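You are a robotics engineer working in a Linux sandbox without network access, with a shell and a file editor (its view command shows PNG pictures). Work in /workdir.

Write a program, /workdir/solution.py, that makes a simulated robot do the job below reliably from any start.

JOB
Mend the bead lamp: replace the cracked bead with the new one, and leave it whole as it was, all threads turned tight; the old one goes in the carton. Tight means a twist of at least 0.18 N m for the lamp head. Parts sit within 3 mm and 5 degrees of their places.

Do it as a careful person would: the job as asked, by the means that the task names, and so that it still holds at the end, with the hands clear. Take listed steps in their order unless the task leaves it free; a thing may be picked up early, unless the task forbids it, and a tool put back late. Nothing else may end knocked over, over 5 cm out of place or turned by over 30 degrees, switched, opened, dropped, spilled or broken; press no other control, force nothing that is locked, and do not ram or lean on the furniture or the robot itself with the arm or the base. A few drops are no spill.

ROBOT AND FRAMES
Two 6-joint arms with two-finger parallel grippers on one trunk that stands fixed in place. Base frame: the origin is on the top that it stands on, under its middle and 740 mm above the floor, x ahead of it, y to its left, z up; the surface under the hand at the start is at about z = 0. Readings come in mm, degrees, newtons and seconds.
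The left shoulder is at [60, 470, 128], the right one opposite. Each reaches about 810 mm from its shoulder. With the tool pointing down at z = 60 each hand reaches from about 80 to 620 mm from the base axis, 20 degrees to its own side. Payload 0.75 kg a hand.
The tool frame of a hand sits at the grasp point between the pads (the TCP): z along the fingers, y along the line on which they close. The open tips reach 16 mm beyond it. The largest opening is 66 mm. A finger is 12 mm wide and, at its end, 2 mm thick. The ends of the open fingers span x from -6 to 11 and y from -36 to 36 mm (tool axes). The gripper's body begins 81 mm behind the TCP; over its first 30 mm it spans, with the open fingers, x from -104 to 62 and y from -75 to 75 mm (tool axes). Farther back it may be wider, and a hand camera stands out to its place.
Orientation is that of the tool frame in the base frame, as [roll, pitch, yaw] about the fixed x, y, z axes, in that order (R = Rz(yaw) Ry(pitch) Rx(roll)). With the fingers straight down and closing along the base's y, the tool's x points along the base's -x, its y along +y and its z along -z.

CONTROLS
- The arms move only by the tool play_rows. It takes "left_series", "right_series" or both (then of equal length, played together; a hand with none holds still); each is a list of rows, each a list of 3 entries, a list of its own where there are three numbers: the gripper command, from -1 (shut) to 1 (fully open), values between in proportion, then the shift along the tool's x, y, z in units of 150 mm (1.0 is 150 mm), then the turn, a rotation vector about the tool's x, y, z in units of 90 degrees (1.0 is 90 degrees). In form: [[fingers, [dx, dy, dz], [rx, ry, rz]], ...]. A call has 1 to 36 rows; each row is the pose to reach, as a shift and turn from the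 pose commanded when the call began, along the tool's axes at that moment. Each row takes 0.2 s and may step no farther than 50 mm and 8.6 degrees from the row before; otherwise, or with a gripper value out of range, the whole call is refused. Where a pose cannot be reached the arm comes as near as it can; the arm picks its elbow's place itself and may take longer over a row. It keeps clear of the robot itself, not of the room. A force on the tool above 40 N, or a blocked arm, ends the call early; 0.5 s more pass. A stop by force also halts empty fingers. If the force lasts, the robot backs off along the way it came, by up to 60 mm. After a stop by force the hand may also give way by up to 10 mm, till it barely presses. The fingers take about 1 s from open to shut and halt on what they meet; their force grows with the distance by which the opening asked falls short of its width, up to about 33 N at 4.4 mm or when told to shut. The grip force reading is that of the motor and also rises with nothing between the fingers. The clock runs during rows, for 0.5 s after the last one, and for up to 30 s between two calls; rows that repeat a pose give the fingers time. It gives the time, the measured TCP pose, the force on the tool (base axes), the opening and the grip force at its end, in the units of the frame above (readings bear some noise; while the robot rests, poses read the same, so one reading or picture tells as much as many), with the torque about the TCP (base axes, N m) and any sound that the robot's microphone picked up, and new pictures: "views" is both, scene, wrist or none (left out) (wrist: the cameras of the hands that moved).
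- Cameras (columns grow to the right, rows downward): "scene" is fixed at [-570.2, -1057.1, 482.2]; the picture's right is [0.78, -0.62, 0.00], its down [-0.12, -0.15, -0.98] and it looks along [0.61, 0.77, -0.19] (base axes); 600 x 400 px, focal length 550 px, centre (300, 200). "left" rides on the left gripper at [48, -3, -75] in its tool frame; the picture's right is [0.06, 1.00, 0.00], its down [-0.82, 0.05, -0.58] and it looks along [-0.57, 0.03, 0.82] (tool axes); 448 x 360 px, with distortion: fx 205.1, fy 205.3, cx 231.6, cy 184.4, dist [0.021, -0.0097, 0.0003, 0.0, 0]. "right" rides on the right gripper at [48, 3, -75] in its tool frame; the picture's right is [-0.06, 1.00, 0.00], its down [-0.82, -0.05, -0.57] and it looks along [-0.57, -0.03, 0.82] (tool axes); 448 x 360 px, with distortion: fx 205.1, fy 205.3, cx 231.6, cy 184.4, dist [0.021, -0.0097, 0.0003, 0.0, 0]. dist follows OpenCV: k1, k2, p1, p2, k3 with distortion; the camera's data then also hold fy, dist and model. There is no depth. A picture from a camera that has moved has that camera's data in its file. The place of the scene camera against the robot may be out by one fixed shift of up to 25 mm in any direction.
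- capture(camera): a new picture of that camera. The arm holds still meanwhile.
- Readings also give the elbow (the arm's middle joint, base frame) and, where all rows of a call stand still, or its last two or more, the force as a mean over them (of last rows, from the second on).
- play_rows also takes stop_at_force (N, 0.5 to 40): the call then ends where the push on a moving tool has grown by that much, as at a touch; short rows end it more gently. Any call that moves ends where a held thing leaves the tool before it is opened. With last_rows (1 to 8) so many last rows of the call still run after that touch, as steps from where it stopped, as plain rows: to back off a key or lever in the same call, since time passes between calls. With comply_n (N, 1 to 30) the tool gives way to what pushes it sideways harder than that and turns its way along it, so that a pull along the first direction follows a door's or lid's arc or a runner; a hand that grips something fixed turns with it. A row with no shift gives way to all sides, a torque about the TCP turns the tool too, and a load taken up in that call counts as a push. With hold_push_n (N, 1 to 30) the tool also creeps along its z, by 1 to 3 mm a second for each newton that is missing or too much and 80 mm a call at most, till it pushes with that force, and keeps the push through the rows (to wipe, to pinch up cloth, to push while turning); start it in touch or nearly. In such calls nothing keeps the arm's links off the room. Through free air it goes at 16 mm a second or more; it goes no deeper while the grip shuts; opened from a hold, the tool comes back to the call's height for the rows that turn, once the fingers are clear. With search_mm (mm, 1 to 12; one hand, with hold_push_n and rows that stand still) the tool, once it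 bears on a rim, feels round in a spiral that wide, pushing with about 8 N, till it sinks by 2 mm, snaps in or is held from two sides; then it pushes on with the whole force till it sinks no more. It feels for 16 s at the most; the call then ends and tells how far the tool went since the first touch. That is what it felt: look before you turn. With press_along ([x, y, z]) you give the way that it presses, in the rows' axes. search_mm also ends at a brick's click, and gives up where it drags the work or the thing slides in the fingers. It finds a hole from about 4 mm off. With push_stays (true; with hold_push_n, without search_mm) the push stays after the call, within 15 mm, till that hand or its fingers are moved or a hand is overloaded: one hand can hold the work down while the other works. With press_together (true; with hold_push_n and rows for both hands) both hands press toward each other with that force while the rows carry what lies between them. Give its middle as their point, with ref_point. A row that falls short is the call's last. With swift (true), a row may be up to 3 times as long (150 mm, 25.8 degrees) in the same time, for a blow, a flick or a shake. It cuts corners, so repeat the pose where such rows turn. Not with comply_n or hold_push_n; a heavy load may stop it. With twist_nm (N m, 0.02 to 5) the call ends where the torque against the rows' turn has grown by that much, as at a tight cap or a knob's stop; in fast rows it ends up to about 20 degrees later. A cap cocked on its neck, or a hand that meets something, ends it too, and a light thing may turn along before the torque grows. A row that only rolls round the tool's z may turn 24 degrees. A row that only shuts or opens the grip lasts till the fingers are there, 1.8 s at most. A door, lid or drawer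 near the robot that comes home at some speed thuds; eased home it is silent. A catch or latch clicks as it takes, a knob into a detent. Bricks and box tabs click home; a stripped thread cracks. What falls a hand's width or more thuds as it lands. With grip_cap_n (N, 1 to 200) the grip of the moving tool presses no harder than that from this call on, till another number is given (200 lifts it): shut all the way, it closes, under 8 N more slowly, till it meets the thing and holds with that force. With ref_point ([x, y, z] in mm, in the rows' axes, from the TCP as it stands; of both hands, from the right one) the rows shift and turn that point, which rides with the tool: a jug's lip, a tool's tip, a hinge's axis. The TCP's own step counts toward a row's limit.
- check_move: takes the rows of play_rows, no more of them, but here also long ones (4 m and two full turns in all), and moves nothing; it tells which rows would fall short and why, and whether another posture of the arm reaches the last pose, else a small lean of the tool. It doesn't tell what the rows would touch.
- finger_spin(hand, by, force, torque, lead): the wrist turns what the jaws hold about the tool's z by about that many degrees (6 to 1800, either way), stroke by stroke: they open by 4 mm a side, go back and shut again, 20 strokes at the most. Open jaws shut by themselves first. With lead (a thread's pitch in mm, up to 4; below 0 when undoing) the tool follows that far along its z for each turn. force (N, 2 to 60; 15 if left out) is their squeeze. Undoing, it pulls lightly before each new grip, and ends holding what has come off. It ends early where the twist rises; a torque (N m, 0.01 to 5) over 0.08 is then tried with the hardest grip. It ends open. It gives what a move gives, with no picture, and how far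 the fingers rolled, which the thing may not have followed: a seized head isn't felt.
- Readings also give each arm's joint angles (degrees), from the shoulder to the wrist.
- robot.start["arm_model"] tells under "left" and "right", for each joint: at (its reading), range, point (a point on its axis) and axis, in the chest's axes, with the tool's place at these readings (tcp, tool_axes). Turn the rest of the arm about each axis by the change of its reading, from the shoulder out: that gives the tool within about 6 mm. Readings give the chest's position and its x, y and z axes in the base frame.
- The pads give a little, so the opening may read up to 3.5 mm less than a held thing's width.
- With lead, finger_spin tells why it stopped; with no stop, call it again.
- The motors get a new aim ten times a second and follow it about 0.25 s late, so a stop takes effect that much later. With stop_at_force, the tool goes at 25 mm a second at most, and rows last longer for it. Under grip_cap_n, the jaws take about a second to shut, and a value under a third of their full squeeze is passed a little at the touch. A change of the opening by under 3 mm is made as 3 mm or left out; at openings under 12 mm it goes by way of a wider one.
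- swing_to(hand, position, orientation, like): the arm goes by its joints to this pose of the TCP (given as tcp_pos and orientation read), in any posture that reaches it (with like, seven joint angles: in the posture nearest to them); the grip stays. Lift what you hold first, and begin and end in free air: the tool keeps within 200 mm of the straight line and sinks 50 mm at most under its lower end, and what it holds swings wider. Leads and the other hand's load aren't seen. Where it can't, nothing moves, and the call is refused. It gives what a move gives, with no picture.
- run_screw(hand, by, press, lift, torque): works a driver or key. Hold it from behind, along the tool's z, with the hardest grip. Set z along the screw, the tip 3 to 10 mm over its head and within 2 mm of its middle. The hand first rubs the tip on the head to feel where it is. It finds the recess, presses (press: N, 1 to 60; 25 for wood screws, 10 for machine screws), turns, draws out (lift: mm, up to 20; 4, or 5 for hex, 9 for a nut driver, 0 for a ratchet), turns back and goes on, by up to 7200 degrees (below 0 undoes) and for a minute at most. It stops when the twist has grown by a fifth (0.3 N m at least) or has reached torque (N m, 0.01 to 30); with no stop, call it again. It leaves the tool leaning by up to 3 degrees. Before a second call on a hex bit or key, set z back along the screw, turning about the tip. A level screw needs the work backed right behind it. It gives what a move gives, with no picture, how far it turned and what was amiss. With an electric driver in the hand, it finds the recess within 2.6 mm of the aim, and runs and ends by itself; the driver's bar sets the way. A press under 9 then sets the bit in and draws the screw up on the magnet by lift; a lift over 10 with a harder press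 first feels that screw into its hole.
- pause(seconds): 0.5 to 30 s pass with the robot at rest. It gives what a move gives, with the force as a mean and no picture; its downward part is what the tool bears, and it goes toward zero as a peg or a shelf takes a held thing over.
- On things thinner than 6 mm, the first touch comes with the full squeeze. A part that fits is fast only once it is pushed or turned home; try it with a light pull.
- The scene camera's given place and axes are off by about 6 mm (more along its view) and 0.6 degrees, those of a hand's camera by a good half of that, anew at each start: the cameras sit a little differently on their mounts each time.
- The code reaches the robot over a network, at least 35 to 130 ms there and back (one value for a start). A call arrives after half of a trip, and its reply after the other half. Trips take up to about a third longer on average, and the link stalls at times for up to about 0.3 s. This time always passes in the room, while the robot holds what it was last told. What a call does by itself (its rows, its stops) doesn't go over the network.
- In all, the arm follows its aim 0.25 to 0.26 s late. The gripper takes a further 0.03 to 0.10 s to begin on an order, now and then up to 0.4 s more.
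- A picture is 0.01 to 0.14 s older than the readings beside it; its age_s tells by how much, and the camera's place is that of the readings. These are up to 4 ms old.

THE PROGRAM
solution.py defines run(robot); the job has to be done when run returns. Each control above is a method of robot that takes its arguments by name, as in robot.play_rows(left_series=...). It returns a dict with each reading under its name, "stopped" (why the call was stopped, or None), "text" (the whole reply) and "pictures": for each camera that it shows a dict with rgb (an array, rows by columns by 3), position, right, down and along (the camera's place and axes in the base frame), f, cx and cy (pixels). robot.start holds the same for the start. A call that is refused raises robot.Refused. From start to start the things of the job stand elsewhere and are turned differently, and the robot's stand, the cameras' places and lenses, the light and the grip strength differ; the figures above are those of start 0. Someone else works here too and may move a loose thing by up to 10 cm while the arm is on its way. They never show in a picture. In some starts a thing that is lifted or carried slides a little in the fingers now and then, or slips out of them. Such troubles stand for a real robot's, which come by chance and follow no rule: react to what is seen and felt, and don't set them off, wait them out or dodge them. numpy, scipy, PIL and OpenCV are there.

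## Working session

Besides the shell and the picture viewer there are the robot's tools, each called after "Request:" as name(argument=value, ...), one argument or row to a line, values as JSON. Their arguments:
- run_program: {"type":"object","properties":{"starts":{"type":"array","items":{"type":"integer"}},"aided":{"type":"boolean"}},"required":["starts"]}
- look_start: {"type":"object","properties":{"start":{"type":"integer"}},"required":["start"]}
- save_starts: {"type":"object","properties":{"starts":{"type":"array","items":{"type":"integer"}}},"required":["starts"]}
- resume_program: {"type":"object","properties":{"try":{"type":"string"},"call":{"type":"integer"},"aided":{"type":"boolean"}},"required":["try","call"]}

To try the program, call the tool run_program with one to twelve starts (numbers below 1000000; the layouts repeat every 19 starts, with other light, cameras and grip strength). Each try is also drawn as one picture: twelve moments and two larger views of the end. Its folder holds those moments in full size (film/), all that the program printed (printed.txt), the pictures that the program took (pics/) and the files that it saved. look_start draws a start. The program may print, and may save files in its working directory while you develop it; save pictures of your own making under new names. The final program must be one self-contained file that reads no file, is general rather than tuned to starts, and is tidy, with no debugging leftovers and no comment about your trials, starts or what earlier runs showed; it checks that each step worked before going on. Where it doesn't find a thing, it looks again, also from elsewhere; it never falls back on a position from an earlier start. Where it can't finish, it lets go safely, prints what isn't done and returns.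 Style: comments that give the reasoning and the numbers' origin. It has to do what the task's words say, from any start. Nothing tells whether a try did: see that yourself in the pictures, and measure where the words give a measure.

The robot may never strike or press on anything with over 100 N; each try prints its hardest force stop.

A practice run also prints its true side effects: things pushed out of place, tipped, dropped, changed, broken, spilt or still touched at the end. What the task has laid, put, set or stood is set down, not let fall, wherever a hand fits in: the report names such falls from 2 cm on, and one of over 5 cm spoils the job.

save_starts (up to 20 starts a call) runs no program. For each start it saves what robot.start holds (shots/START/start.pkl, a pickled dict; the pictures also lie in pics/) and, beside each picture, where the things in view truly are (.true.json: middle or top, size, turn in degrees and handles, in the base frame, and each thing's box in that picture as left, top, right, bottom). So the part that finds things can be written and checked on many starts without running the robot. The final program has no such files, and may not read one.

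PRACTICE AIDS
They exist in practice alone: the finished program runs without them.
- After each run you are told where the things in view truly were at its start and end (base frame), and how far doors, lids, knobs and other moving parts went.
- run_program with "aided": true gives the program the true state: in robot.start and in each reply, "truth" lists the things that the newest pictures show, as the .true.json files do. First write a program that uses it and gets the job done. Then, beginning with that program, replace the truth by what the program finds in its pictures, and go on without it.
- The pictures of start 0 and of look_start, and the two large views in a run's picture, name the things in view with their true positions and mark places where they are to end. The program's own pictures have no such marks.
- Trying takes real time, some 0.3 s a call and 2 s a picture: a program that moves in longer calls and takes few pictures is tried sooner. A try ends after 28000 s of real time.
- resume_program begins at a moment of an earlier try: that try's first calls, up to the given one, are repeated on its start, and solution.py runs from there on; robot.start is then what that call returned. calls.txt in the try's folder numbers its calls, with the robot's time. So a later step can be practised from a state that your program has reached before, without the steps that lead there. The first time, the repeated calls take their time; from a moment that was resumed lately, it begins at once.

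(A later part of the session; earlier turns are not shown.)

Request:
run_program(
  starts=[20,27,22,23,24,45,47,48,49,31,33,34],
  aided=true,
)

```text
start 20: the program ran to its end; ended at 527 s after 323 calls; force stops 0; side effects: none; picture: runs/014_start20/film.png
truly, at the start (base frame, mm): lamp foot middle [96.0, 235.0, 85.0], turned -116.0 degrees; yellow drum middle [96.0, 235.0, 45.0], turned -116.0 degrees; bead middle [290.0, 482.0, 31.0], turned -128.0 degrees; pink disc middle [96.0, 235.0, 115.0], turned -116.0 degrees; blue spindle middle [96.0, 235.0, 141.0], turned -116.0 degrees; dome shade middle [96.0, 235.0, 208.0], turned -116.0 degrees; cracked bead middle [96.0, 235.0, 83.0], turned -116.0 degrees; leaflet middle [495.0, 423.0, 133.0], turned -81.0 degrees; scarf middle [307.0, -371.0, 25.0], its own corners [[291.0, -389.0, 6.0], [272.0, -489.0, 36.0], [252.0, -434.0, 53.0], [410.0, -254.0, 1.0]], 25% lying open; small board middle [266.0, 433.0, 4.0], turned -94.0 degrees
truly, at the end (base frame, mm): lamp foot middle [95.0, 235.0, 85.0], turned -118.0 degrees; yellow drum middle [95.0, 235.0, 45.0], turned -118.0 degrees; bead middle [95.0, 235.0, 83.0], turned 144.0 degrees; pink disc middle [95.0, 235.0, 115.0], turned -116.0 degrees; blue spindle middle [95.0, 236.0, 141.0], turned -122.0 degrees; dome shade middle [94.0, 235.0, 208.0], turned -110.0 degrees; cracked bead middle [237.0, -53.0, 27.0], turned -106.0 degrees; scrap tray top [238.0, -56.0, 4.0], turned -74.0 degrees; scarf middle [307.0, -371.0, 25.0], its own corners [[291.0, -389.0, 6.0], [272.0, -489.0, 36.0], [252.0, -434.0, 53.0], [410.0, -254.0, 1.0]], 25% lying open; small board middle [266.0, 433.0, 4.0], turned -94.0 degrees; leaflet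 middle [495.0, 423.0, 133.0], turned -81.0 degrees
Trouble: the arm was stopped on its way
Trouble: the arm was stopped on its way
Trouble: the arm was stopped on its way
Trouble: the arm was stopped on its way
Not done: the last look at the lamp
real 977 s, cpu 11 s, clock 527, calls 323, pictures 85

start 27: the program ran to its end; ended at 573 s after 336 calls; force stops 0; side effects: none; picture: runs/014_start27/film.png
truly, at the start (base frame, mm): lamp foot middle [163.0, 69.0, 85.0], turned -109.0 degrees; yellow drum middle [163.0, 69.0, 45.0], turned -109.0 degrees; bead middle [246.0, 508.0, 23.0], turned -150.0 degrees; pink disc middle [163.0, 69.0, 115.0], turned -109.0 degrees; blue spindle middle [163.0, 69.0, 141.0], turned -109.0 degrees; dome shade middle [163.0, 69.0, 208.0], turned -109.0 degrees; cracked bead middle [163.0, 69.0, 83.0], turned -109.0 degrees; scrap tray top [253.0, -133.0, 4.0], turned -57.0 degrees; leaflet middle [421.0, 351.0, 133.0], turned -91.0 degrees; scarf middle [307.0, -471.0, 25.0], its own corners [[291.0, -489.0, 6.0], [272.0, -589.0, 36.0], [252.0, -534.0, 53.0], [410.0, -354.0, 1.0]], 25% lying open; small board middle [250.0, 375.0, 4.0], turned -90.0 degrees
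truly, at the end (base frame, mm): lamp foot middle [162.0, 69.0, 85.0], turned -109.0 degrees; yellow drum middle [162.0, 69.0, 45.0], turned -109.0 degrees; bead middle [162.0, 70.0, 83.0], turned 96.0 degrees; pink disc middle [162.0, 70.0, 115.0], turned -115.0 degrees; blue spindle middle [162.0, 69.0, 141.0], turned -110.0 degrees; dome shade middle [162.0, 70.0, 208.0], turned -105.0 degrees; cracked bead middle [256.0, -137.0, 27.0], turned -109.0 degrees; scrap tray top [253.0, -133.0, 4.0], turned -57.0 degrees; scarf middle [307.0, -471.0, 25.0], its own corners [[291.0, -489.0, 6.0], [272.0, -589.0, 36.0], [252.0, -534.0, 53.0], [410.0, -354.0, 1.0]], 25% lying open; leaflet middle [421.0, 351.0, 133.0], turned -91.0 degrees; small board middle [250.0, 375.0, 4.0], turned -90.0 degrees
Trouble: there was no free spot for the spindle
Trouble: the cracked bead slipped out of the fingers
The lamp is mended.
real 1024 s, cpu 12 s, clock 573, calls 336, pictures 90

start 22: the program ran to its end; ended at 578 s after 345 calls; force stops 0; side effects: none; picture: runs/014_start22/film.png
truly, at the start (base frame, mm): lamp foot middle [214.0, 212.0, 85.0], turned -68.0 degrees; yellow drum middle [214.0, 212.0, 45.0], turned -68.0 degrees; bead middle [241.0, 455.0, 31.0], turned 43.0 degrees; pink disc middle [214.0, 212.0, 115.0], turned -68.0 degrees; blue spindle middle [214.0, 212.0, 141.0], turned -68.0 degrees; dome shade middle [214.0, 212.0, 208.0], turned -68.0 degrees; cracked bead middle [214.0, 212.0, 83.0], turned -68.0 degrees; scrap tray top [231.0, -41.0, 4.0], turned -98.0 degrees; leaflet middle [467.0, 445.0, 133.0], turned -83.0 degrees; scarf middle [307.0, -371.0, 25.0], its own corners [[291.0, -389.0, 6.0], [272.0,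 -489.0, 36.0], [252.0, -434.0, 53.0], [410.0, -254.0, 1.0]], 25% lying open; small board middle [241.0, 418.0, 4.0], turned -64.0 degrees
truly, at the end (base frame, mm): lamp foot middle [214.0, 212.0, 85.0], turned -68.0 degrees; yellow drum middle [214.0, 212.0, 45.0], turned -68.0 degrees; bead middle [213.0, 211.0, 83.0], turned -15.0 degrees; pink disc middle [213.0, 212.0, 115.0], turned -69.0 degrees; blue spindle middle [213.0, 212.0, 141.0], turned -72.0 degrees; dome shade middle [213.0, 212.0, 208.0], turned -71.0 degrees; cracked bead middle [226.0, -45.0, 27.0], turned -80.0 degrees; scrap tray top [231.0, -41.0, 4.0], turned -98.0 degrees; scarf middle [307.0, -371.0, 25.0], its own corners [[291.0, -389.0, 6.0], [272.0, -489.0, 36.0], [252.0, -434.0, 53.0], [410.0, -254.0, 1.0]], 25% lying open; leaflet middle [467.0, 445.0, 133.0], turned -83.0 degrees; small board middle [241.0, 418.0, 4.0], turned -64.0 degrees
Trouble: the shade slipped out of the fingers
The lamp is mended.
real 984 s, cpu 13 s, clock 578, calls 345, pictures 91

start 23: the program ran to its end; ended at 541 s after 321 calls; force stops 0; side effects: none; picture: runs/014_start23/film.png
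truly, at the start (base frame, mm): lamp foot middle [104.0, 234.0, 85.0], turned -72.0 degrees; yellow drum middle [104.0, 234.0, 45.0], turned -72.0 degrees; bead middle [221.0, 455.0, 31.0], turned 72.0 degrees; pink disc middle [104.0, 234.0, 115.0], turned -72.0 degrees; blue spindle middle [104.0, 234.0, 141.0], turned -72.0 degrees; dome shade middle [104.0, 234.0, 208.0], turned -72.0 degrees; cracked bead middle [104.0, 234.0, 83.0], turned -72.0 degrees; scrap tray top [264.0, -14.0, 4.0], turned -95.0 degrees; leaflet middle [506.0, 405.0, 133.0], turned -79.0 degrees; scarf middle [307.0, -371.0, 25.0], its own corners [[291.0, -389.0, 6.0], [272.0, -489.0, 36.0], [252.0, -434.0, 53.0], [410.0, -254.0, 1.0]], 25% lying open; small board middle [270.0, 451.0, 4.0], turned -99.0 degrees
truly, at the end (base frame, mm): lamp foot middle [104.0, 234.0, 85.0], turned -72.0 degrees; yellow drum middle [104.0, 234.0, 45.0], turned -72.0 degrees; bead middle [104.0, 235.0, 83.0], turned -5.0 degrees; pink disc middle [104.0, 234.0, 115.0], turned -135.0 degrees; blue spindle middle [104.0, 235.0, 141.0], turned -75.0 degrees; dome shade middle [104.0, 234.0, 208.0], turned -72.0 degrees; cracked bead middle [269.0, -11.0, 27.0], turned -62.0 degrees; scrap tray top [264.0, -14.0, 4.0], turned -95.0 degrees; scarf middle [307.0, -371.0, 25.0], its own corners [[291.0, -389.0, 6.0], [272.0, -489.0, 36.0], [252.0, -434.0, 53.0], [410.0, -254.0, 1.0]], 25% lying open; small board middle [270.0, 451.0, 4.0], turned -99.0 degrees; leaflet middle [506.0, 405.0, 133.0], turned -79.0 degrees
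Trouble: the hand has no clear way to where it has to go
The lamp is mended.
real 961 s, cpu 13 s, clock 541, calls 321, pictures 88

start 24: the program ran to its end; ended at 161 s after 87 calls; force stops 0; side effects: lamp head is still touched; picture: runs/014_start24/film.png
truly, at the start (base frame, mm): lamp foot middle [135.0, 229.0, 85.0], turned -52.0 degrees; yellow drum middle [135.0, 229.0, 45.0], turned -52.0 degrees; bead middle [287.0, 478.0, 31.0], turned 58.0 degrees; pink disc middle [135.0, 229.0, 115.0], turned -52.0 degrees; blue spindle middle [135.0, 229.0, 141.0], turned -52.0 degrees; dome shade middle [135.0, 229.0, 208.0], turned -52.0 degrees; cracked bead middle [135.0, 229.0, 83.0], turned -52.0 degrees; scrap tray top [235.0, 2.0, 4.0], turned -114.0 degrees; leaflet middle [483.0, 431.0, 133.0], turned -91.0 degrees; scarf middle [307.0, -371.0, 25.0], its own corners [[291.0, -389.0, 6.0], [272.0, -489.0, 36.0], [252.0, -434.0, 53.0], [410.0, -254.0, 1.0]], 25% lying open; small board middle [255.0, 450.0, 4.0], turned -69.0 degrees
truly, at the end (base frame, mm): lamp foot middle [135.0, 229.0, 85.0], turned -52.0 degrees; yellow drum middle [135.0, 229.0, 45.0], turned -52.0 degrees; bead middle [287.0, 478.0, 31.0], turned 58.0 degrees; pink disc middle [135.0, 229.0, 115.0], turned -52.0 degrees; blue spindle middle [135.0, 229.0, 141.0], turned -52.0 degrees; dome shade middle [218.0, 674.0, 36.0], turned 80.0 degrees; lamp head middle [134.0, 230.0, 214.0], turned 145.0 degrees; cracked bead middle [135.0, 229.0, 83.0], turned -52.0 degrees; scrap tray top [235.0, 2.0, 4.0], turned -114.0 degrees; scarf middle [307.0, -371.0, 25.0], its own corners [[291.0, -389.0, 6.0], [272.0, -489.0, 36.0], [252.0, -434.0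, 53.0], [410.0, -254.0, 1.0]], 25% lying open; carton middle [235.0, 2.0, 14.0], turned -114.0 degrees; small board middle [255.0, 450.0, 4.0], turned -69.0 degrees; leaflet middle [483.0, 431.0, 133.0], turned -91.0 degrees
Trouble: the hand has no clear way to where it has to go
Trouble: the hand has no clear way to where it has to go
Trouble: the hand has no clear way to where it has to go
Trouble: the hand has no clear way to where it has to go
Trouble: the hand has no clear way to where it has to go
Not done: the new bead is not on the lamp; the lamp head is not on the lamp; the shade is not on the lamp; the cracked bead is not in the carton
real 300 s, cpu 7 s, clock 161, calls 87, pictures 28

start 45: the program ran to its end; ended at 616 s after 351 calls; force stops 0; side effects: none; picture: runs/014_start45/film.png
truly, at the start (base frame, mm): lamp foot middle [122.0, 198.0, 85.0], turned -76.0 degrees; yellow drum middle [122.0, 198.0, 45.0], turned -76.0 degrees; bead middle [231.0, 453.0, 31.0], turned -48.0 degrees; pink disc middle [122.0, 198.0, 115.0], turned -76.0 degrees; blue spindle middle [122.0, 198.0, 141.0], turned -76.0 degrees; dome shade middle [122.0, 198.0, 208.0], turned -76.0 degrees; cracked bead middle [122.0, 198.0, 83.0], turned -76.0 degrees; scrap tray top [254.0, -21.0, 4.0], turned -51.0 degrees; leaflet middle [463.0, 436.0, 133.0], turned -82.0 degrees; scarf middle [307.0, -371.0, 25.0], its own corners [[291.0, -389.0, 6.0], [272.0, -489.0, 36.0], [252.0, -434.0, 53.0], [410.0, -254.0, 1.0]], 25% lying open; small board middle [250.0, 475.0, 4.0], turned -90.0 degrees
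truly, at the end (base frame, mm): lamp foot middle [122.0, 196.0, 85.0], turned -78.0 degrees; yellow drum middle [122.0, 196.0, 45.0], turned -78.0 degrees; bead middle [122.0, 196.0, 83.0], turned -118.0 degrees; pink disc middle [122.0, 197.0, 115.0], turned -80.0 degrees; blue spindle middle [122.0, 196.0, 141.0], turned 66.0 degrees; dome shade middle [122.0, 197.0, 208.0], turned -81.0 degrees; cracked bead middle [253.0, -19.0, 27.0], turned -68.0 degrees; scrap tray top [254.0, -21.0, 4.0], turned -51.0 degrees; scarf middle [307.0, -371.0, 25.0], its own corners [[291.0, -389.0, 6.0], [272.0, -489.0, 36.0], [252.0, -434.0, 53.0], [410.0, -254.0, 1.0]], 25% lying open; small board middle [250.0, 475.0, 4.0], turned -90.0 degrees; leaflet middle [463.0, 436.0, 133.0], turned -82.0 degrees
Trouble: the spindle slipped out of the fingers
Trouble: the disc slipped out of the fingers
The lamp is mended.
real 1028 s, cpu 14 s, clock 616, calls 351, pictures 94

start 47: the program ran to its end; ended at 522 s after 313 calls; force stops 0; side effects: none; picture: runs/014_start47/film.png
truly, at the start (base frame, mm): lamp foot middle [202.0, 253.0, 85.0], turned -28.0 degrees; yellow drum middle [202.0, 253.0, 45.0], turned -28.0 degrees; bead middle [220.0, 417.0, 31.0], turned 104.0 degrees; pink disc middle [202.0, 253.0, 115.0], turned -28.0 degrees; blue spindle middle [202.0, 253.0, 141.0], turned -28.0 degrees; dome shade middle [202.0, 253.0, 208.0], turned -28.0 degrees; cracked bead middle [202.0, 253.0, 83.0], turned -28.0 degrees; scrap tray top [262.0, -53.0, 4.0], turned -117.0 degrees; leaflet middle [477.0, 419.0, 133.0], turned -85.0 degrees; scarf middle [307.0, -371.0, 25.0], its own corners [[291.0, -389.0, 6.0], [272.0, -489.0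, 36.0], [252.0, -434.0, 53.0], [410.0, -254.0, 1.0]], 25% lying open; small board middle [240.0, 474.0, 4.0], turned -81.0 degrees
truly, at the end (base frame, mm): lamp foot middle [203.0, 253.0, 85.0], turned -28.0 degrees; yellow drum middle [203.0, 253.0, 45.0], turned -28.0 degrees; bead middle [203.0, 253.0, 83.0], turned 65.0 degrees; pink disc middle [203.0, 253.0, 115.0], turned -30.0 degrees; blue spindle middle [203.0, 253.0, 141.0], turned -29.0 degrees; dome shade middle [203.0, 253.0, 208.0], turned -27.0 degrees; cracked bead middle [262.0, -49.0, 27.0], turned -40.0 degrees; scrap tray top [263.0, -53.0, 4.0], turned -117.0 degrees; scarf middle [307.0, -371.0, 25.0], its own corners [[291.0, -389.0, 6.0], [272.0, -489.0, 36.0], [252.0, -434.0, 53.0], [410.0, -254.0, 1.0]], 25% lying open; small board middle [240.0, 474.0, 4.0], turned -81.0 degrees; leaflet middle [477.0, 419.0, 133.0], turned -85.0 degrees
The lamp is mended.
real 916 s, cpu 12 s, clock 522, calls 313, pictures 86

start 48: the program ran to its end; ended at 357 s after 215 calls; force stops 0; side effects: none; picture: runs/014_start48/film.png
truly, at the start (base frame, mm): lamp foot middle [111.0, 202.0, 85.0], turned -156.0 degrees; yellow drum middle [111.0, 202.0, 45.0], turned -156.0 degrees; bead middle [300.0, 407.0, 31.0], turned 69.0 degrees; pink disc middle [111.0, 202.0, 115.0], turned -156.0 degrees; blue spindle middle [111.0, 202.0, 141.0], turned -156.0 degrees; dome shade middle [111.0, 202.0, 208.0], turned -156.0 degrees; cracked bead middle [111.0, 202.0, 83.0], turned -156.0 degrees; scrap tray top [263.0, -90.0, 4.0], turned -82.0 degrees; scarf middle [307.0, -471.0, 25.0], its own corners [[291.0, -489.0, 6.0], [272.0, -589.0, 36.0], [252.0, -534.0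, 53.0], [410.0, -354.0, 1.0]], 25% lying open; leaflet middle [470.0, 349.0, 133.0], turned -97.0 degrees; small board middle [255.0, 383.0, 4.0], turned -95.0 degrees
truly, at the end (base frame, mm): lamp foot middle [111.0, 202.0, 85.0], turned -155.0 degrees; yellow drum middle [111.0, 202.0, 45.0], turned -155.0 degrees; bead middle [300.0, 407.0, 31.0], turned 69.0 degrees; pink disc middle [259.0, 523.0, 9.0], turned -56.0 degrees; blue spindle middle [224.0, 87.0, 17.0], turned -138.0 degrees; dome shade middle [83.0, 719.0, 36.0], turned 5.0 degrees; lamp head middle [262.0, 245.0, 29.0], turned -83.0 degrees; cracked bead middle [278.0, 640.0, 23.0], turned -34.0 degrees; scrap tray top [263.0, -90.0, 4.0], turned -82.0 degrees; scarf middle [307.0, -471.0, 25.0], its own corners [[291.0, -489.0, 6.0], [272.0, -589.0, 36.0], [252.0, -534.0, 53.0], [410.0, -354.0, 1.0]], 25% lying open; small board middle [255.0, 383.0, 4.0], turned -95.0 degrees; leaflet middle [470.0, 349.0, 133.0], turned -97.0 degrees
Trouble: the hand cannot reach where it has to go
Trouble: the hand cannot reach where it has to go
Trouble: the hand cannot reach where it has to go
Trouble: the hand cannot reach where it has to go
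Not done: the new bead is not on the lamp; the disc is not on the lamp; the spindle is not on the lamp; the lamp head is not on the lamp; the shade is not on the lamp; the cracked bead is not in the carton
real 595 s, cpu 11 s, clock 357, calls 215, pictures 66

start 49: the program ran to its end; ended at 573 s after 338 calls; force stops 0; side effects: none; picture: runs/014_start49/film.png
truly, at the start (base frame, mm): lamp foot middle [199.0, 174.0, 85.0], turned -69.0 degrees; yellow drum middle [199.0, 174.0, 45.0], turned -69.0 degrees; bead middle [223.0, 447.0, 31.0], turned -140.0 degrees; pink disc middle [199.0, 174.0, 115.0], turned -69.0 degrees; dome shade middle [199.0, 174.0, 208.0], turned -69.0 degrees; cracked bead middle [199.0, 174.0, 83.0], turned -69.0 degrees; scrap tray top [257.0, -39.0, 4.0], turned -112.0 degrees; scarf middle [307.0, -371.0, 25.0], its own corners [[291.0, -389.0, 6.0], [272.0, -489.0, 36.0], [252.0, -434.0, 53.0], [410.0, -254.0, 1.0]], 25% lying open; leaflet middle [499.0, 405.0, 133.0], turned -89.0 degrees; small board middle [270.0, 417.0, 4.0], turned -62.0 degrees
truly, at the end (base frame, mm): lamp foot middle [200.0, 173.0, 85.0], turned -69.0 degrees; yellow drum middle [200.0, 173.0, 45.0], turned -69.0 degrees; bead middle [199.0, 173.0, 83.0], turned -80.0 degrees; pink disc middle [199.0, 173.0, 115.0], turned -65.0 degrees; blue spindle middle [199.0, 173.0, 141.0], turned -65.0 degrees; dome shade middle [199.0, 173.0, 208.0], turned -74.0 degrees; cracked bead middle [250.0, -43.0, 27.0], turned -73.0 degrees; scrap tray top [257.0, -39.0, 4.0], turned -112.0 degrees; scarf middle [307.0, -371.0, 25.0], its own corners [[291.0, -389.0, 6.0], [272.0, -489.0, 36.0], [252.0, -434.0, 53.0],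 [410.0, -254.0, 1.0]], 25% lying open; small board middle [270.0, 417.0, 4.0], turned -62.0 degrees; leaflet middle [499.0, 405.0, 133.0], turned -89.0 degrees
Trouble: the new bead slipped out of the fingers
The lamp is mended.
real 1042 s, cpu 13 s, clock 573, calls 338, pictures 92

start 31: the program ran to its end; ended at 649 s after 382 calls; force stops 0; side effects: none; picture: runs/014_start31/film.png
truly, at the start (base frame, mm): lamp foot middle [179.0, 181.0, 85.0], turned -103.0 degrees; yellow drum middle [179.0, 181.0, 45.0], turned -103.0 degrees; bead middle [302.0, 445.0, 31.0], turned -92.0 degrees; pink disc middle [179.0, 181.0, 115.0], turned -103.0 degrees; blue spindle middle [179.0, 181.0, 141.0], turned -103.0 degrees; dome shade middle [179.0, 181.0, 208.0], turned -103.0 degrees; cracked bead middle [179.0, 181.0, 83.0], turned -103.0 degrees; scrap tray top [244.0, -52.0, 4.0], turned -96.0 degrees; scarf middle [307.0, -371.0, 25.0], its own corners [[291.0, -389.0, 6.0], [272.0, -489.0, 36.0], [252.0, -434.0, 53.0], [410.0, -254.0, 1.0]], 25% lying open; leaflet middle [494.0, 429.0, 133.0], turned -81.0 degrees; small board middle [260.0, 425.0, 4.0], turned -69.0 degrees
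truly, at the end (base frame, mm): lamp foot middle [179.0, 181.0, 85.0], turned -103.0 degrees; yellow drum middle [179.0, 181.0, 45.0], turned -103.0 degrees; bead middle [179.0, 181.0, 83.0], turned -154.0 degrees; pink disc middle [180.0, 182.0, 115.0], turned -105.0 degrees; blue spindle middle [179.0, 181.0, 141.0], turned -16.0 degrees; dome shade middle [176.0, 703.0, 36.0], turned 31.0 degrees; lamp head middle [184.0, 168.0, 191.0], turned -60.0 degrees; cracked bead middle [243.0, -48.0, 27.0], turned -105.0 degrees; scrap tray top [244.0, -52.0, 4.0], turned -96.0 degrees; scarf middle [307.0, -371.0, 25.0], its own corners [[291.0, -389.0, 6.0], [272.0, -489.0, 36.0], [252.0, -434.0, 53.0], [410.0, -254.0, 1.0]], 25% lying open; small board middle [260.0, 424.0, 4.0], turned -69.0 degrees; leaflet middle [494.0, 429.0, 133.0], turned -81.0 degrees
Trouble: the lamp head is not seen on its seat
Trouble: the lamp head was not found
Trouble: the lamp head was not found
Trouble: the lamp head was not found
Trouble: the lamp head was not found
Not done: the lamp head is not on the lamp; the shade is not on the lamp
real 1003 s, cpu 43 s, clock 649, calls 382, pictures 131

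start 33: the program ran to its end; ended at 526 s after 316 calls; force stops 0; side effects: none; picture: runs/014_start33/film.png
truly, at the start (base frame, mm): lamp foot middle [195.0, 249.0, 85.0], turned -48.0 degrees; yellow drum middle [195.0, 249.0, 45.0], turned -48.0 degrees; bead middle [270.0, 463.0, 31.0], turned -94.0 degrees; pink disc middle [195.0, 249.0, 115.0], turned -48.0 degrees; blue spindle middle [195.0, 249.0, 141.0], turned -48.0 degrees; dome shade middle [195.0, 249.0, 208.0], turned -48.0 degrees; cracked bead middle [195.0, 249.0, 83.0], turned -48.0 degrees; scrap tray top [262.0, -4.0, 4.0], turned -94.0 degrees; scarf middle [307.0, -371.0, 25.0], its own corners [[291.0, -389.0, 6.0], [272.0, -489.0, 36.0], [252.0, -434.0, 53.0], [410.0, -254.0, 1.0]], 25% lying open; leaflet middle [508.0, 421.0, 133.0], turned -82.0 degrees; small board middle [275.0, 494.0, 4.0], turned -79.0 degrees
truly, at the end (base frame, mm): lamp foot middle [195.0, 249.0, 85.0], turned -46.0 degrees; yellow drum middle [195.0, 250.0, 45.0], turned -46.0 degrees; bead middle [194.0, 250.0, 83.0], turned -149.0 degrees; pink disc middle [194.0, 249.0, 115.0], turned -43.0 degrees; blue spindle middle [194.0, 249.0, 141.0], turned -54.0 degrees; dome shade middle [194.0, 250.0, 208.0], turned -52.0 degrees; cracked bead middle [258.0, -4.0, 27.0], turned -57.0 degrees; scrap tray top [262.0, -4.0, 4.0], turned -94.0 degrees; scarf middle [307.0, -371.0, 25.0], its own corners [[291.0, -389.0, 6.0], [272.0, -489.0, 36.0], [252.0, -434.0, 53.0], [410.0, -254.0, 1.0]], 25% lying open; small board middle [275.0, 494.0, 4.0], turned -79.0 degrees; leaflet middle [508.0, 421.0, 133.0], turned -82.0 degrees
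The lamp is mended.
real 953 s, cpu 12 s, clock 526, calls 316, pictures 86

start 34: the program ran to its end; ended at 553 s after 332 calls; force stops 0; side effects: none; picture: runs/014_start34/film.png
truly, at the start (base frame, mm): lamp foot middle [232.0, 147.0, 85.0], turned -103.0 degrees; yellow drum middle [232.0, 147.0, 45.0], turned -103.0 degrees; bead middle [254.0, 477.0, 31.0], turned -177.0 degrees; pink disc middle [232.0, 147.0, 115.0], turned -103.0 degrees; blue spindle middle [232.0, 147.0, 141.0], turned -103.0 degrees; dome shade middle [232.0, 147.0, 208.0], turned -103.0 degrees; cracked bead middle [232.0, 147.0, 83.0], turned -103.0 degrees; scrap tray top [252.0, -27.0, 4.0], turned -79.0 degrees; leaflet middle [474.0, 419.0, 133.0], turned -90.0 degrees; scarf middle [307.0, -371.0, 25.0], its own corners [[291.0, -389.0, 6.0], [272.0, -489.0, 36.0], [252.0, -434.0, 53.0], [410.0, -254.0, 1.0]], 25% lying open; small board middle [238.0, 519.0, 4.0], turned -78.0 degrees
truly, at the end (base frame, mm): lamp foot middle [231.0, 148.0, 85.0], turned -104.0 degrees; yellow drum middle [231.0, 148.0, 45.0], turned -104.0 degrees; bead middle [231.0, 148.0, 83.0], turned 119.0 degrees; pink disc middle [231.0, 148.0, 115.0], turned -98.0 degrees; blue spindle middle [231.0, 148.0, 141.0], turned -100.0 degrees; dome shade middle [231.0, 149.0, 208.0], turned -103.0 degrees; cracked bead middle [249.0, -24.0, 27.0], turned -110.0 degrees; scrap tray top [252.0, -27.0, 4.0], turned -79.0 degrees; scarf middle [307.0, -371.0, 25.0], its own corners [[291.0, -389.0, 6.0], [272.0, -489.0, 36.0], [252.0, -434.0, 53.0], [410.0, -254.0, 1.0]], 25% lying open; small board middle [238.0, 519.0, 4.0], turned -78.0 degrees; leaflet middle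 [474.0, 419.0, 133.0], turned -90.0 degrees
The lamp is mended.
real 1013 s, cpu 12 s, clock 552, calls 332, pictures 87
```

```bash
cd /workdir && cat > dev/trb.sh <<'E'
#!/bin/bash
# trb.sh RUN [before] [after] [max]: the trace round each trouble
sed 's/travel .* -> \(.*\) q/travel \1 q/; s/, /,/g; s/  */ /g; s/\.0\([],]\)/\1/g; s/-> None //; s/the commanded pose now.*//' /workdir/runs/$1/trace.txt | grep -v "calibrate \|settle" | grep -m${4:-1} -B${2:-12} -A${3:-6} ">> recover" | cut -c1-190
E
chmod +x dev/trb.sh; echo 20; dev/trb.sh 014_start20 12 8; echo 24;  dev/trb.sh 014_start24 14 8; echo 23; dev/trb.sh 014_start23 12 8; echo 48; dev/trb.sh 014_start48 14 12
```

```text
20
[298 482] travel [93.7,229.1,296.9] q [81,-19,97,1,104,-1] at [96.72,228.46,294.41]
[299 482] measure_hold -> . [1.85,0.19,37.15] ax [0.02,-0,-1] at [95.89,231.24,257.32] [96,236,257] t1
[300 484] slide [93.7,228.9,261.8] 14.0 -> True at [94.1,228.45,263.49] F [0.1,-4,0.8]
[305 491] press 237.27 -> True at [93.49,229.21,245.5] F [0.6,-6.3,5.7]
[307 494] slide [93.3,229.8,273.8] -> True at [93.46,229.75,270.76] F [-0.8,3.8,-4.1]
[308 494] spot_lamp . -> S(0.98 n176 [94,230.8,0.2] ax[-0.003,0.002,1]) [94,235,85] t0
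[308 494] seated . shade 0.0 -> S(0.98 n176 [93.4,231.2,208.2] ax[-0.003,0.002,1]) [94,236,208] t0
[308 494] == step ['new bead','disc','spindle','lamp head','shade'] held None
[308 494] >> check
[311 508] STOP: stopped in row 20 (left hand): the arm was blocked (upper arm on something outside); the commanded pose is now the measured one
[312 509] !! travel the arm was stopped on its way
[312 509] !! check the arm was stopped on its way
[312 509] >> recover
[313 510] == step ['new bead','disc','spindle','lamp head','shade'] held None
[313 510] >> check
[314 511] STOP: stopped in row 3 (left hand): the arm was blocked (upper arm on something outside); the commanded pose is now the measured one
[315 512] !! travel the arm was stopped on its way
[315 512] !! check the arm was stopped on its way
[315 512] >> recover
[316 513] == step ['new bead','disc','spindle','lamp head','shade'] held None
[316 513] >> check
24
[79 150] seated . lamp head -> S(0.83 n185 [138.3,230.3,190] ax[0.005,-0.006,1]) [135,229,190] t0
[82 153] shut_on lamp head [138.3,230.3,190] -> True w 39.6
[83 158] turn_head -5.59 0.28 -> False turned -1277.11 M -0.07 at [138.94,228.93,189.92] F [-1.1,9.1,14.8] [135,229,85] t0 -52.0 [135,229,191] t0
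[84 160] slide [138.9,228.9,209.9] 9 -> True at [137.85,230.73,204.74] F [0.7,-0.2,-3.8]
[85 160] spot_lamp . -> S(0.97 n203 [138.4,228.8,2] ax[0.003,0.009,1]) [135,229,85] t0
[85 160] >> lift_off
[86 161] slide [137.8,230.7,212.7] 14.0 -> True at [138,230.47,213.16] F [-0.2,0.8,-3.4]
[87 161] measure_hold -> . [-0.6,-0.13,-1.05] ax [0.02,0,-1] at [138.14,231.06,214.21] [134,230,214] t0
[87 161] == step ['cracked bead','disc','spindle'] held lamp head
[87 161] >> park
[87 161] >> set_down [0,160,0] .
[87 161] !! travel the hand has no clear way to where it has to go
[87 161] !! set_down the hand has no clear way to where it has to go
[87 161] !! park the hand has no clear way to where it has to go
[87 161] >> recover
[87 161] == step ['cracked bead','disc','spindle'] held lamp head
[87 161] >> park
[87 161] >> set_down [0,160,0] .
[87 161] !! travel the hand has no clear way to where it has to go
[87 161] !! set_down the hand has no clear way to where it has to go
[87 161] !! park the hand has no clear way to where it has to go
[87 161] >> recover
[87 161] >> park
23
[184 308] travel [432.5,686.3,48.7] q [-30,21,96,-0,63,75] at [432.37,685.97,52.22]
[185 308] track . disc -> True [432.94,684.26,8.19] [0,0.01,1] [425,680,9] t0
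[186 311] slide [432.4,686.2,19.2] 14.0 -> True at [434,686.53,18.59] F [0.6,1.6,2.3]
[187 311] track . disc -> True [432.81,684.06,7.59] [0,-0,1] [425,680,9] t0
[188 312] shut_on disc [432.8,684.1,7.6] -> True w 55.0
[189 314] slide [433.7,686.4,78.2] -> True at [434.3,686.24,73.61] F [-0.7,0.1,-4.5]
[190 314] measure_hold -> . [2.05,-0.22,10.27] ax [0.01,-0,-1] at [434.96,684.27,63.34] [427,680,65] t1
[190 314] >> thread
[190 314] >> enter
[190 314] !! travel the hand has no clear way to where it has to go
[190 314] !! enter the hand has no clear way to where it has to go
[190 314] !! thread the hand has no clear way to where it has to go
[190 314] >> recover
[191 316] slide [434.6,686.4,123.6] -> True at [433.42,685.46,124.43] F [0.8,0,-3.3]
[191 316] == step ['new bead'] held disc
[191 316] >> fetch disc
[191 316] >> thread
[191 316] >> enter
[196 330] travel [123.4,194.2,201.6] q [77,-14,110,-0,84,-0] at [126.02,194.03,201.72]
[197 330] measure_hold -> . [2.05,-0.19,10.31] ax [0.01,-0,-1] at [125.4,196.08,191.43] [115,198,191] t0
[197 330] spot_lamp . -> S(0.86 n153 [115.2,234.5,-1.4] ax[-0.008,-0.012,1]) [104,234,85] t0
48
[142 243] slide [108.1,195.9,219.1] 14.0 -> True at [107.58,198.33,219.82] F [-0.3,0.1,-3.7]
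[143 243] measure_hold -> . [1.7,-0.14,12.24] ax [0.01,-0,-1] at [107.25,199.99,207.58] [110,204,207] t1
[143 243] == step [] held cracked bead
[143 243] >> discard
[143 243] >> fetch cracked bead
[143 243] >> find_carton
[144 246] travel [145.7,18.5,215.8] q [79,21,64,0,96,-51] at [146.2,16.96,211.2]
[145 246] match . . . . -> . [260,-92] 5.0 0.98 0.75
[145 246] >> set_down [260,-92,4] .
[146 250] travel [260.3,-92.5,75.6] q [70,57,27,-0,91,-0] at [261.58,-94.6,74.1]
[147 250] measure_hold -> . [0.98,0.13,12.72] ax [0.03,-0.01,-1] at [261.76,-94.69,61.35] [268,-90,63] t6
[147 250] !! slide the hand cannot reach where it has to go
[147 250] !! set_down the hand cannot reach where it has to go
[147 250] !! discard the hand cannot reach where it has to go
[147 250] >> recover
[147 250] == step [] held cracked bead
[147 250] >> discard
[147 250] >> fetch cracked bead
[147 250] >> find_carton
[148 253] travel [337.9,43.6,218.2] q [57,34,42,0,104,17] at [335.39,43.36,213.7]
[149 253] match . . . . -> . [256,-92] 10.0 0.97 0.67
[149 253] >> set_down [256,-92,4] .
[150 255] travel [255.8,-91.9,76.1] q [71,56,28,-0,91,-0] at [260.22,-93.84,80.18]
[151 255] measure_hold -> . [1.51,0.1,12.42] ax [0.02,-0,-1] at [260.25,-93.46,67.67] [266,-89,69] t6
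[151 255] !! slide the hand cannot reach where it has to go
[151 255] !! set_down the hand cannot reach where it has to go
[151 255] !! discard the hand cannot reach where it has to go
```

```bash
cd /workdir && echo 31; dev/trb.sh 014_start31 28 8; echo 27; dev/trb.sh 014_start27 14 16 2
```

```text
31
[223 367] seated . spindle 0.0 -> S(1.00 n86 [161.6,170.5,141.7] ax[0.011,0.004,1]) [179,181,141] t0
[223 367] == step ['new bead','disc','spindle'] held None
[223 367] >> fetch lamp head
[223 367] >> find lamp head
[225 372] travel [300.4,240.5,109.4] q [44,-0,114,-0,67,-0] at [300.83,239.46,109.94]
[226 372] spot . lamp head [298.1,239.3,28.7] -> S(1.00 n106 [298.4,239.5,29] ax[-0.004,-0.001,1]) [312,256,29] t0
[226 372] >> pick_up lamp head False
[227 373] travel [298.4,239.5,88] q [44,1,116,0,63,-0] at [297.54,239.84,87.82]
[228 373] track . lamp head -> True [298.32,239.25,28.89] [-0.01,0,1] [312,256,29] t0
[229 376] slide [298.3,239.3,30.9] 14.0 -> True at [298.53,238.12,31.76] F [0.3,-0.4,1.8]
[230 376] track . lamp head -> True [298.64,238.97,28.04] [-0.01,0,1] [312,256,29] t0
[231 378] shut_on lamp head [298.6,239,28] -> True w 39.2
[232 379] slide [298.3,238.3,90.7] -> True at [297.75,238.98,88.66] F [-0.3,-0.2,-3.1]
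[233 379] measure_hold -> . [0.25,0.16,2.87] ax [0.01,-0.01,-1] at [297.67,239.28,85.79] [311,256,86] t0
[233 379] >> thread
[233 379] >> enter
[235 384] travel [173.8,134.1,216.2] q [71,-0,93,0,89,-0] at [176.57,134.52,217.26]
[236 384] measure_hold -> . [0.24,0.18,2.91] ax [0.01,-0.01,-1] at [176.65,134.83,214.35] [196,147,215] t1
[236 384] spot_lamp . -> S(0.93 n174 [161.4,170.3,1.6] ax[0,-0.005,1]) [179,181,85] t0
[237 385] slide [161.4,169.1,217] -> True at [160.51,168.89,215.8] F [2.3,-4.6,1.1]
[238 386] slide [161.4,169.1,210] -> True at [160.75,169.79,210.01] F [1.3,-4.8,-0.7]
[243 393] press 193.01 -> True at [164.47,165.92,201.53] F [0.6,0.2,4.8]
[244 401] STOP: stopped in row 5 (left hand): it sank and bears again,or is held from two sides; the commanded pose is now the measured one
[244 401] feel_for_hole 3 at [165.3,160.8,194.37] F [-0.8,1.6,4.3]
[246 404] slide [165.2,160.8,245.5] -> True at [165.38,160.37,243.1] F [0.4,-0.2,-2.2]
[247 404] spot_lamp . [179,181,85] t0
[247 404] seated . lamp head 4.5 [184,168,191] t31
[247 404] !! thread the lamp head is not seen on its seat
[247 404] >> recover
[249 406] travel [165.3,161,245.5] q [71,-6,94,0,93,0] at [165.27,161.39,245.33]
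[250 406] spot_lamp . [179,181,85] t0
[250 406] seated . lamp head 4.5 [184,168,191] t31
[250 406] >> find lamp head
[252 410] travel [143.2,230.8,131.4] q [71,-36,146,0,40,-1] at [141.92,230.26,129.5]
[253 410] spot . lamp head [165.3,161,28.5] [184,168,191] t31
[254 414] travel [148.5,207.1,286.2] q [71,-14,94,0,100,0] at [150.76,207.47,286.26]
[255 414] spot . lamp head [165.3,161,28.5] -> S(0.59 n34 [224.8,8.1,38.1] ax[0.456,-0.89,-0.011]) [184,168,191] t31
27
[95 172] seated . spindle -> S(0.90 n127 [168.6,71.1,142.8] ax[0.001,-0.02,1]) [162,70,141] t0
[97 174] shut_on spindle [168.6,71.1,142.8] -> True w 46.8
[97 174] >> lift_off
[98 178] slide [169.7,68.7,206.6] 14.0 -> True at [170.46,69.06,202.46] F [0,-0.4,-3.1]
[99 178] measure_hold -> . [2.89,0.2,5.8] ax [0.02,0.01,-1] at [169.92,71.95,196.68] [163,69,195] t0
[99 178] == step ['cracked bead','disc'] held spindle
[99 178] >> park
[99 178] >> set_down [20,140,0] .
[102 184] travel [19.5,137,57.7] q [97,6,117,-0,59,2] at [18.86,137.21,57.41]
[103 184] measure_hold -> . [2.04,0.2,6.07] ax [0.07,0.01,-1] at [19.26,139.39,51.39] [15,140,49] t2
[104 186] slide [19.5,137.6,26.9] 14.0 -> True at [19.5,137.42,33.52] F [0.2,-0.4,1.4]
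[106 188] press 10.91 -> True at [19.43,137.51,31.65] F [-0.2,-1,2.1]
[107 189] slide [19.5,137,57.7] -> True at [19.36,136.53,57.72] F [-0.3,-0.6,-4.1]
[107 189] !! park there was no free spot for the spindle
[107 189] >> recover
[108 190] slide [18.9,135.1,107.7] -> True at [19.63,135.43,108.03] F [0.1,-1.3,-3]
[108 190] == step ['cracked bead','disc'] held spindle
[108 190] >> park
[108 190] >> set_down [100,220,0] .
[109 192] travel [100.5,217.6,57.9] q [81,-7,132,-0,58,8] at [99.46,216.97,59.61]
[110 192] measure_hold -> . [1.93,0.2,6.62] ax [0.04,0,-1] at [99.03,219.29,53.13] [95,219,52] t4
[111 195] slide [100.4,217.8,27.5] 14.0 -> True at [100.76,218.16,27.08] F [-1.1,-0.5,1.1]
[113 198] press 11.53 -> True at [100.82,218.71,24.83] F [-0.5,-1.9,1.4]
[115 200] slide [101.2,217.4,66.8] -> True at [101.99,214.6,70.02] F [0.2,-0.3,-3.1]
[116 200] track . spindle -> True [100.84,222.16,17.67] [0,0.02,1] [97,221,17] t0
[116 200] == step ['cracked bead','disc'] held None
[116 200] >> take_off disc
[116 200] >> straddle disc .
[118 204] travel [169.1,69.2,200.5] q [75,12,81,-0,88,0] at [169.11,69.33,197.22]
[119 204] spot_lamp . -> S(0.77 n245 [170,72.3,-2.2] ax[-0.006,-0.005,1]) [162,70,85] t0
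[121 209] slide [169.4,69.5,123.8] 14.0 -> True at [169.66,68.97,125.76] F [-0.3,-0.6,1.7]
--
[136 233] == step ['cracked bead'] held None
[136 233] >> take_off cracked bead
[136 233] >> straddle cracked bead .
[140 244] travel [168.8,69.4,200.5] q [75,12,81,-0,88,-0] at [168.51,68.24,195.37]
[141 244] spot_lamp . -> S(0.75 n248 [169.8,72.7,-1.6] ax[-0.006,-0.003,1]) [162,70,85] t0
[143 250] slide [169.3,70.3,95.4] 14.0 -> True at [170.93,70.33,98.35] F [0.3,-0.4,2.1]
[144 250] seated . cracked bead -> S(0.85 n126 [168.1,71.5,83.9] ax[0.002,-0.002,1]) [162,69,83] t0
[146 252] shut_on cracked bead [168.1,71.5,83.9] -> True w 50.7
[146 252] >> lift_off
[147 258] STOP: stopped in row 5 (left hand): the held thing left the tool; the commanded pose is now the measured one
[147 258] SOUND ['heard: thud']
[148 259] !! slide the cracked bead slipped out of the fingers
[148 259] !! lift_off the cracked bead slipped out of the fingers
[148 259] !! take_off the cracked bead slipped out of the fingers
[148 259] >> recover
[150 262] travel [168.1,71.5,200.5] q [75,11,82,-0,88,0] at [168.22,71.34,197.18]
[151 262] spot_lamp . -> S(0.80 n248 [169.2,72.6,-1] ax[-0.003,-0.005,1]) [162,70,85] t0
[151 262] seated . cracked bead 0.0 -> S(0.82 n68 [168.4,72.8,85.6] ax[-0,-0.001,1]) [162,70,83] t0
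[151 262] == step ['cracked bead'] held None
[151 262] >> take_off cracked bead
[151 262] >> straddle cracked bead .
[152 262] travel [169.2,69.9,200.5] q [75,11,81,0,88,0] at [168.62,69.85,201.09]
[153 262] spot_lamp . -> S(0.73 n244 [169.6,72.8,-2.1] ax[-0.007,0.002,1]) [162,70,85] t0
[154 268] slide [168.9,71.3,94.9] 14.0 -> True at [169.34,69.88,96.28] F [-0.4,-0.5,1.9]
[155 268] seated . cracked bead -> S(0.81 n129 [167.9,71.9,83.9] ax[-0.001,-0.003,1]) [162,70,83] t0
[156 269] shut_on cracked bead [167.9,71.9,83.9] -> True w 50.7
[156 269] >> lift_off
[157 275] slide [169,69.8,218.9] 14.0 -> True at [169.42,71.29,216.06] F [0.3,-0.4,-3.1]
[158 275] measure_hold -> . [1.99,0.16,11.59] ax [0.02,0,-1] at [168.99,73.32,204.49] [163,71,203] t0
[158 275] == step [] held cracked bead
[158 275] >> discard
```

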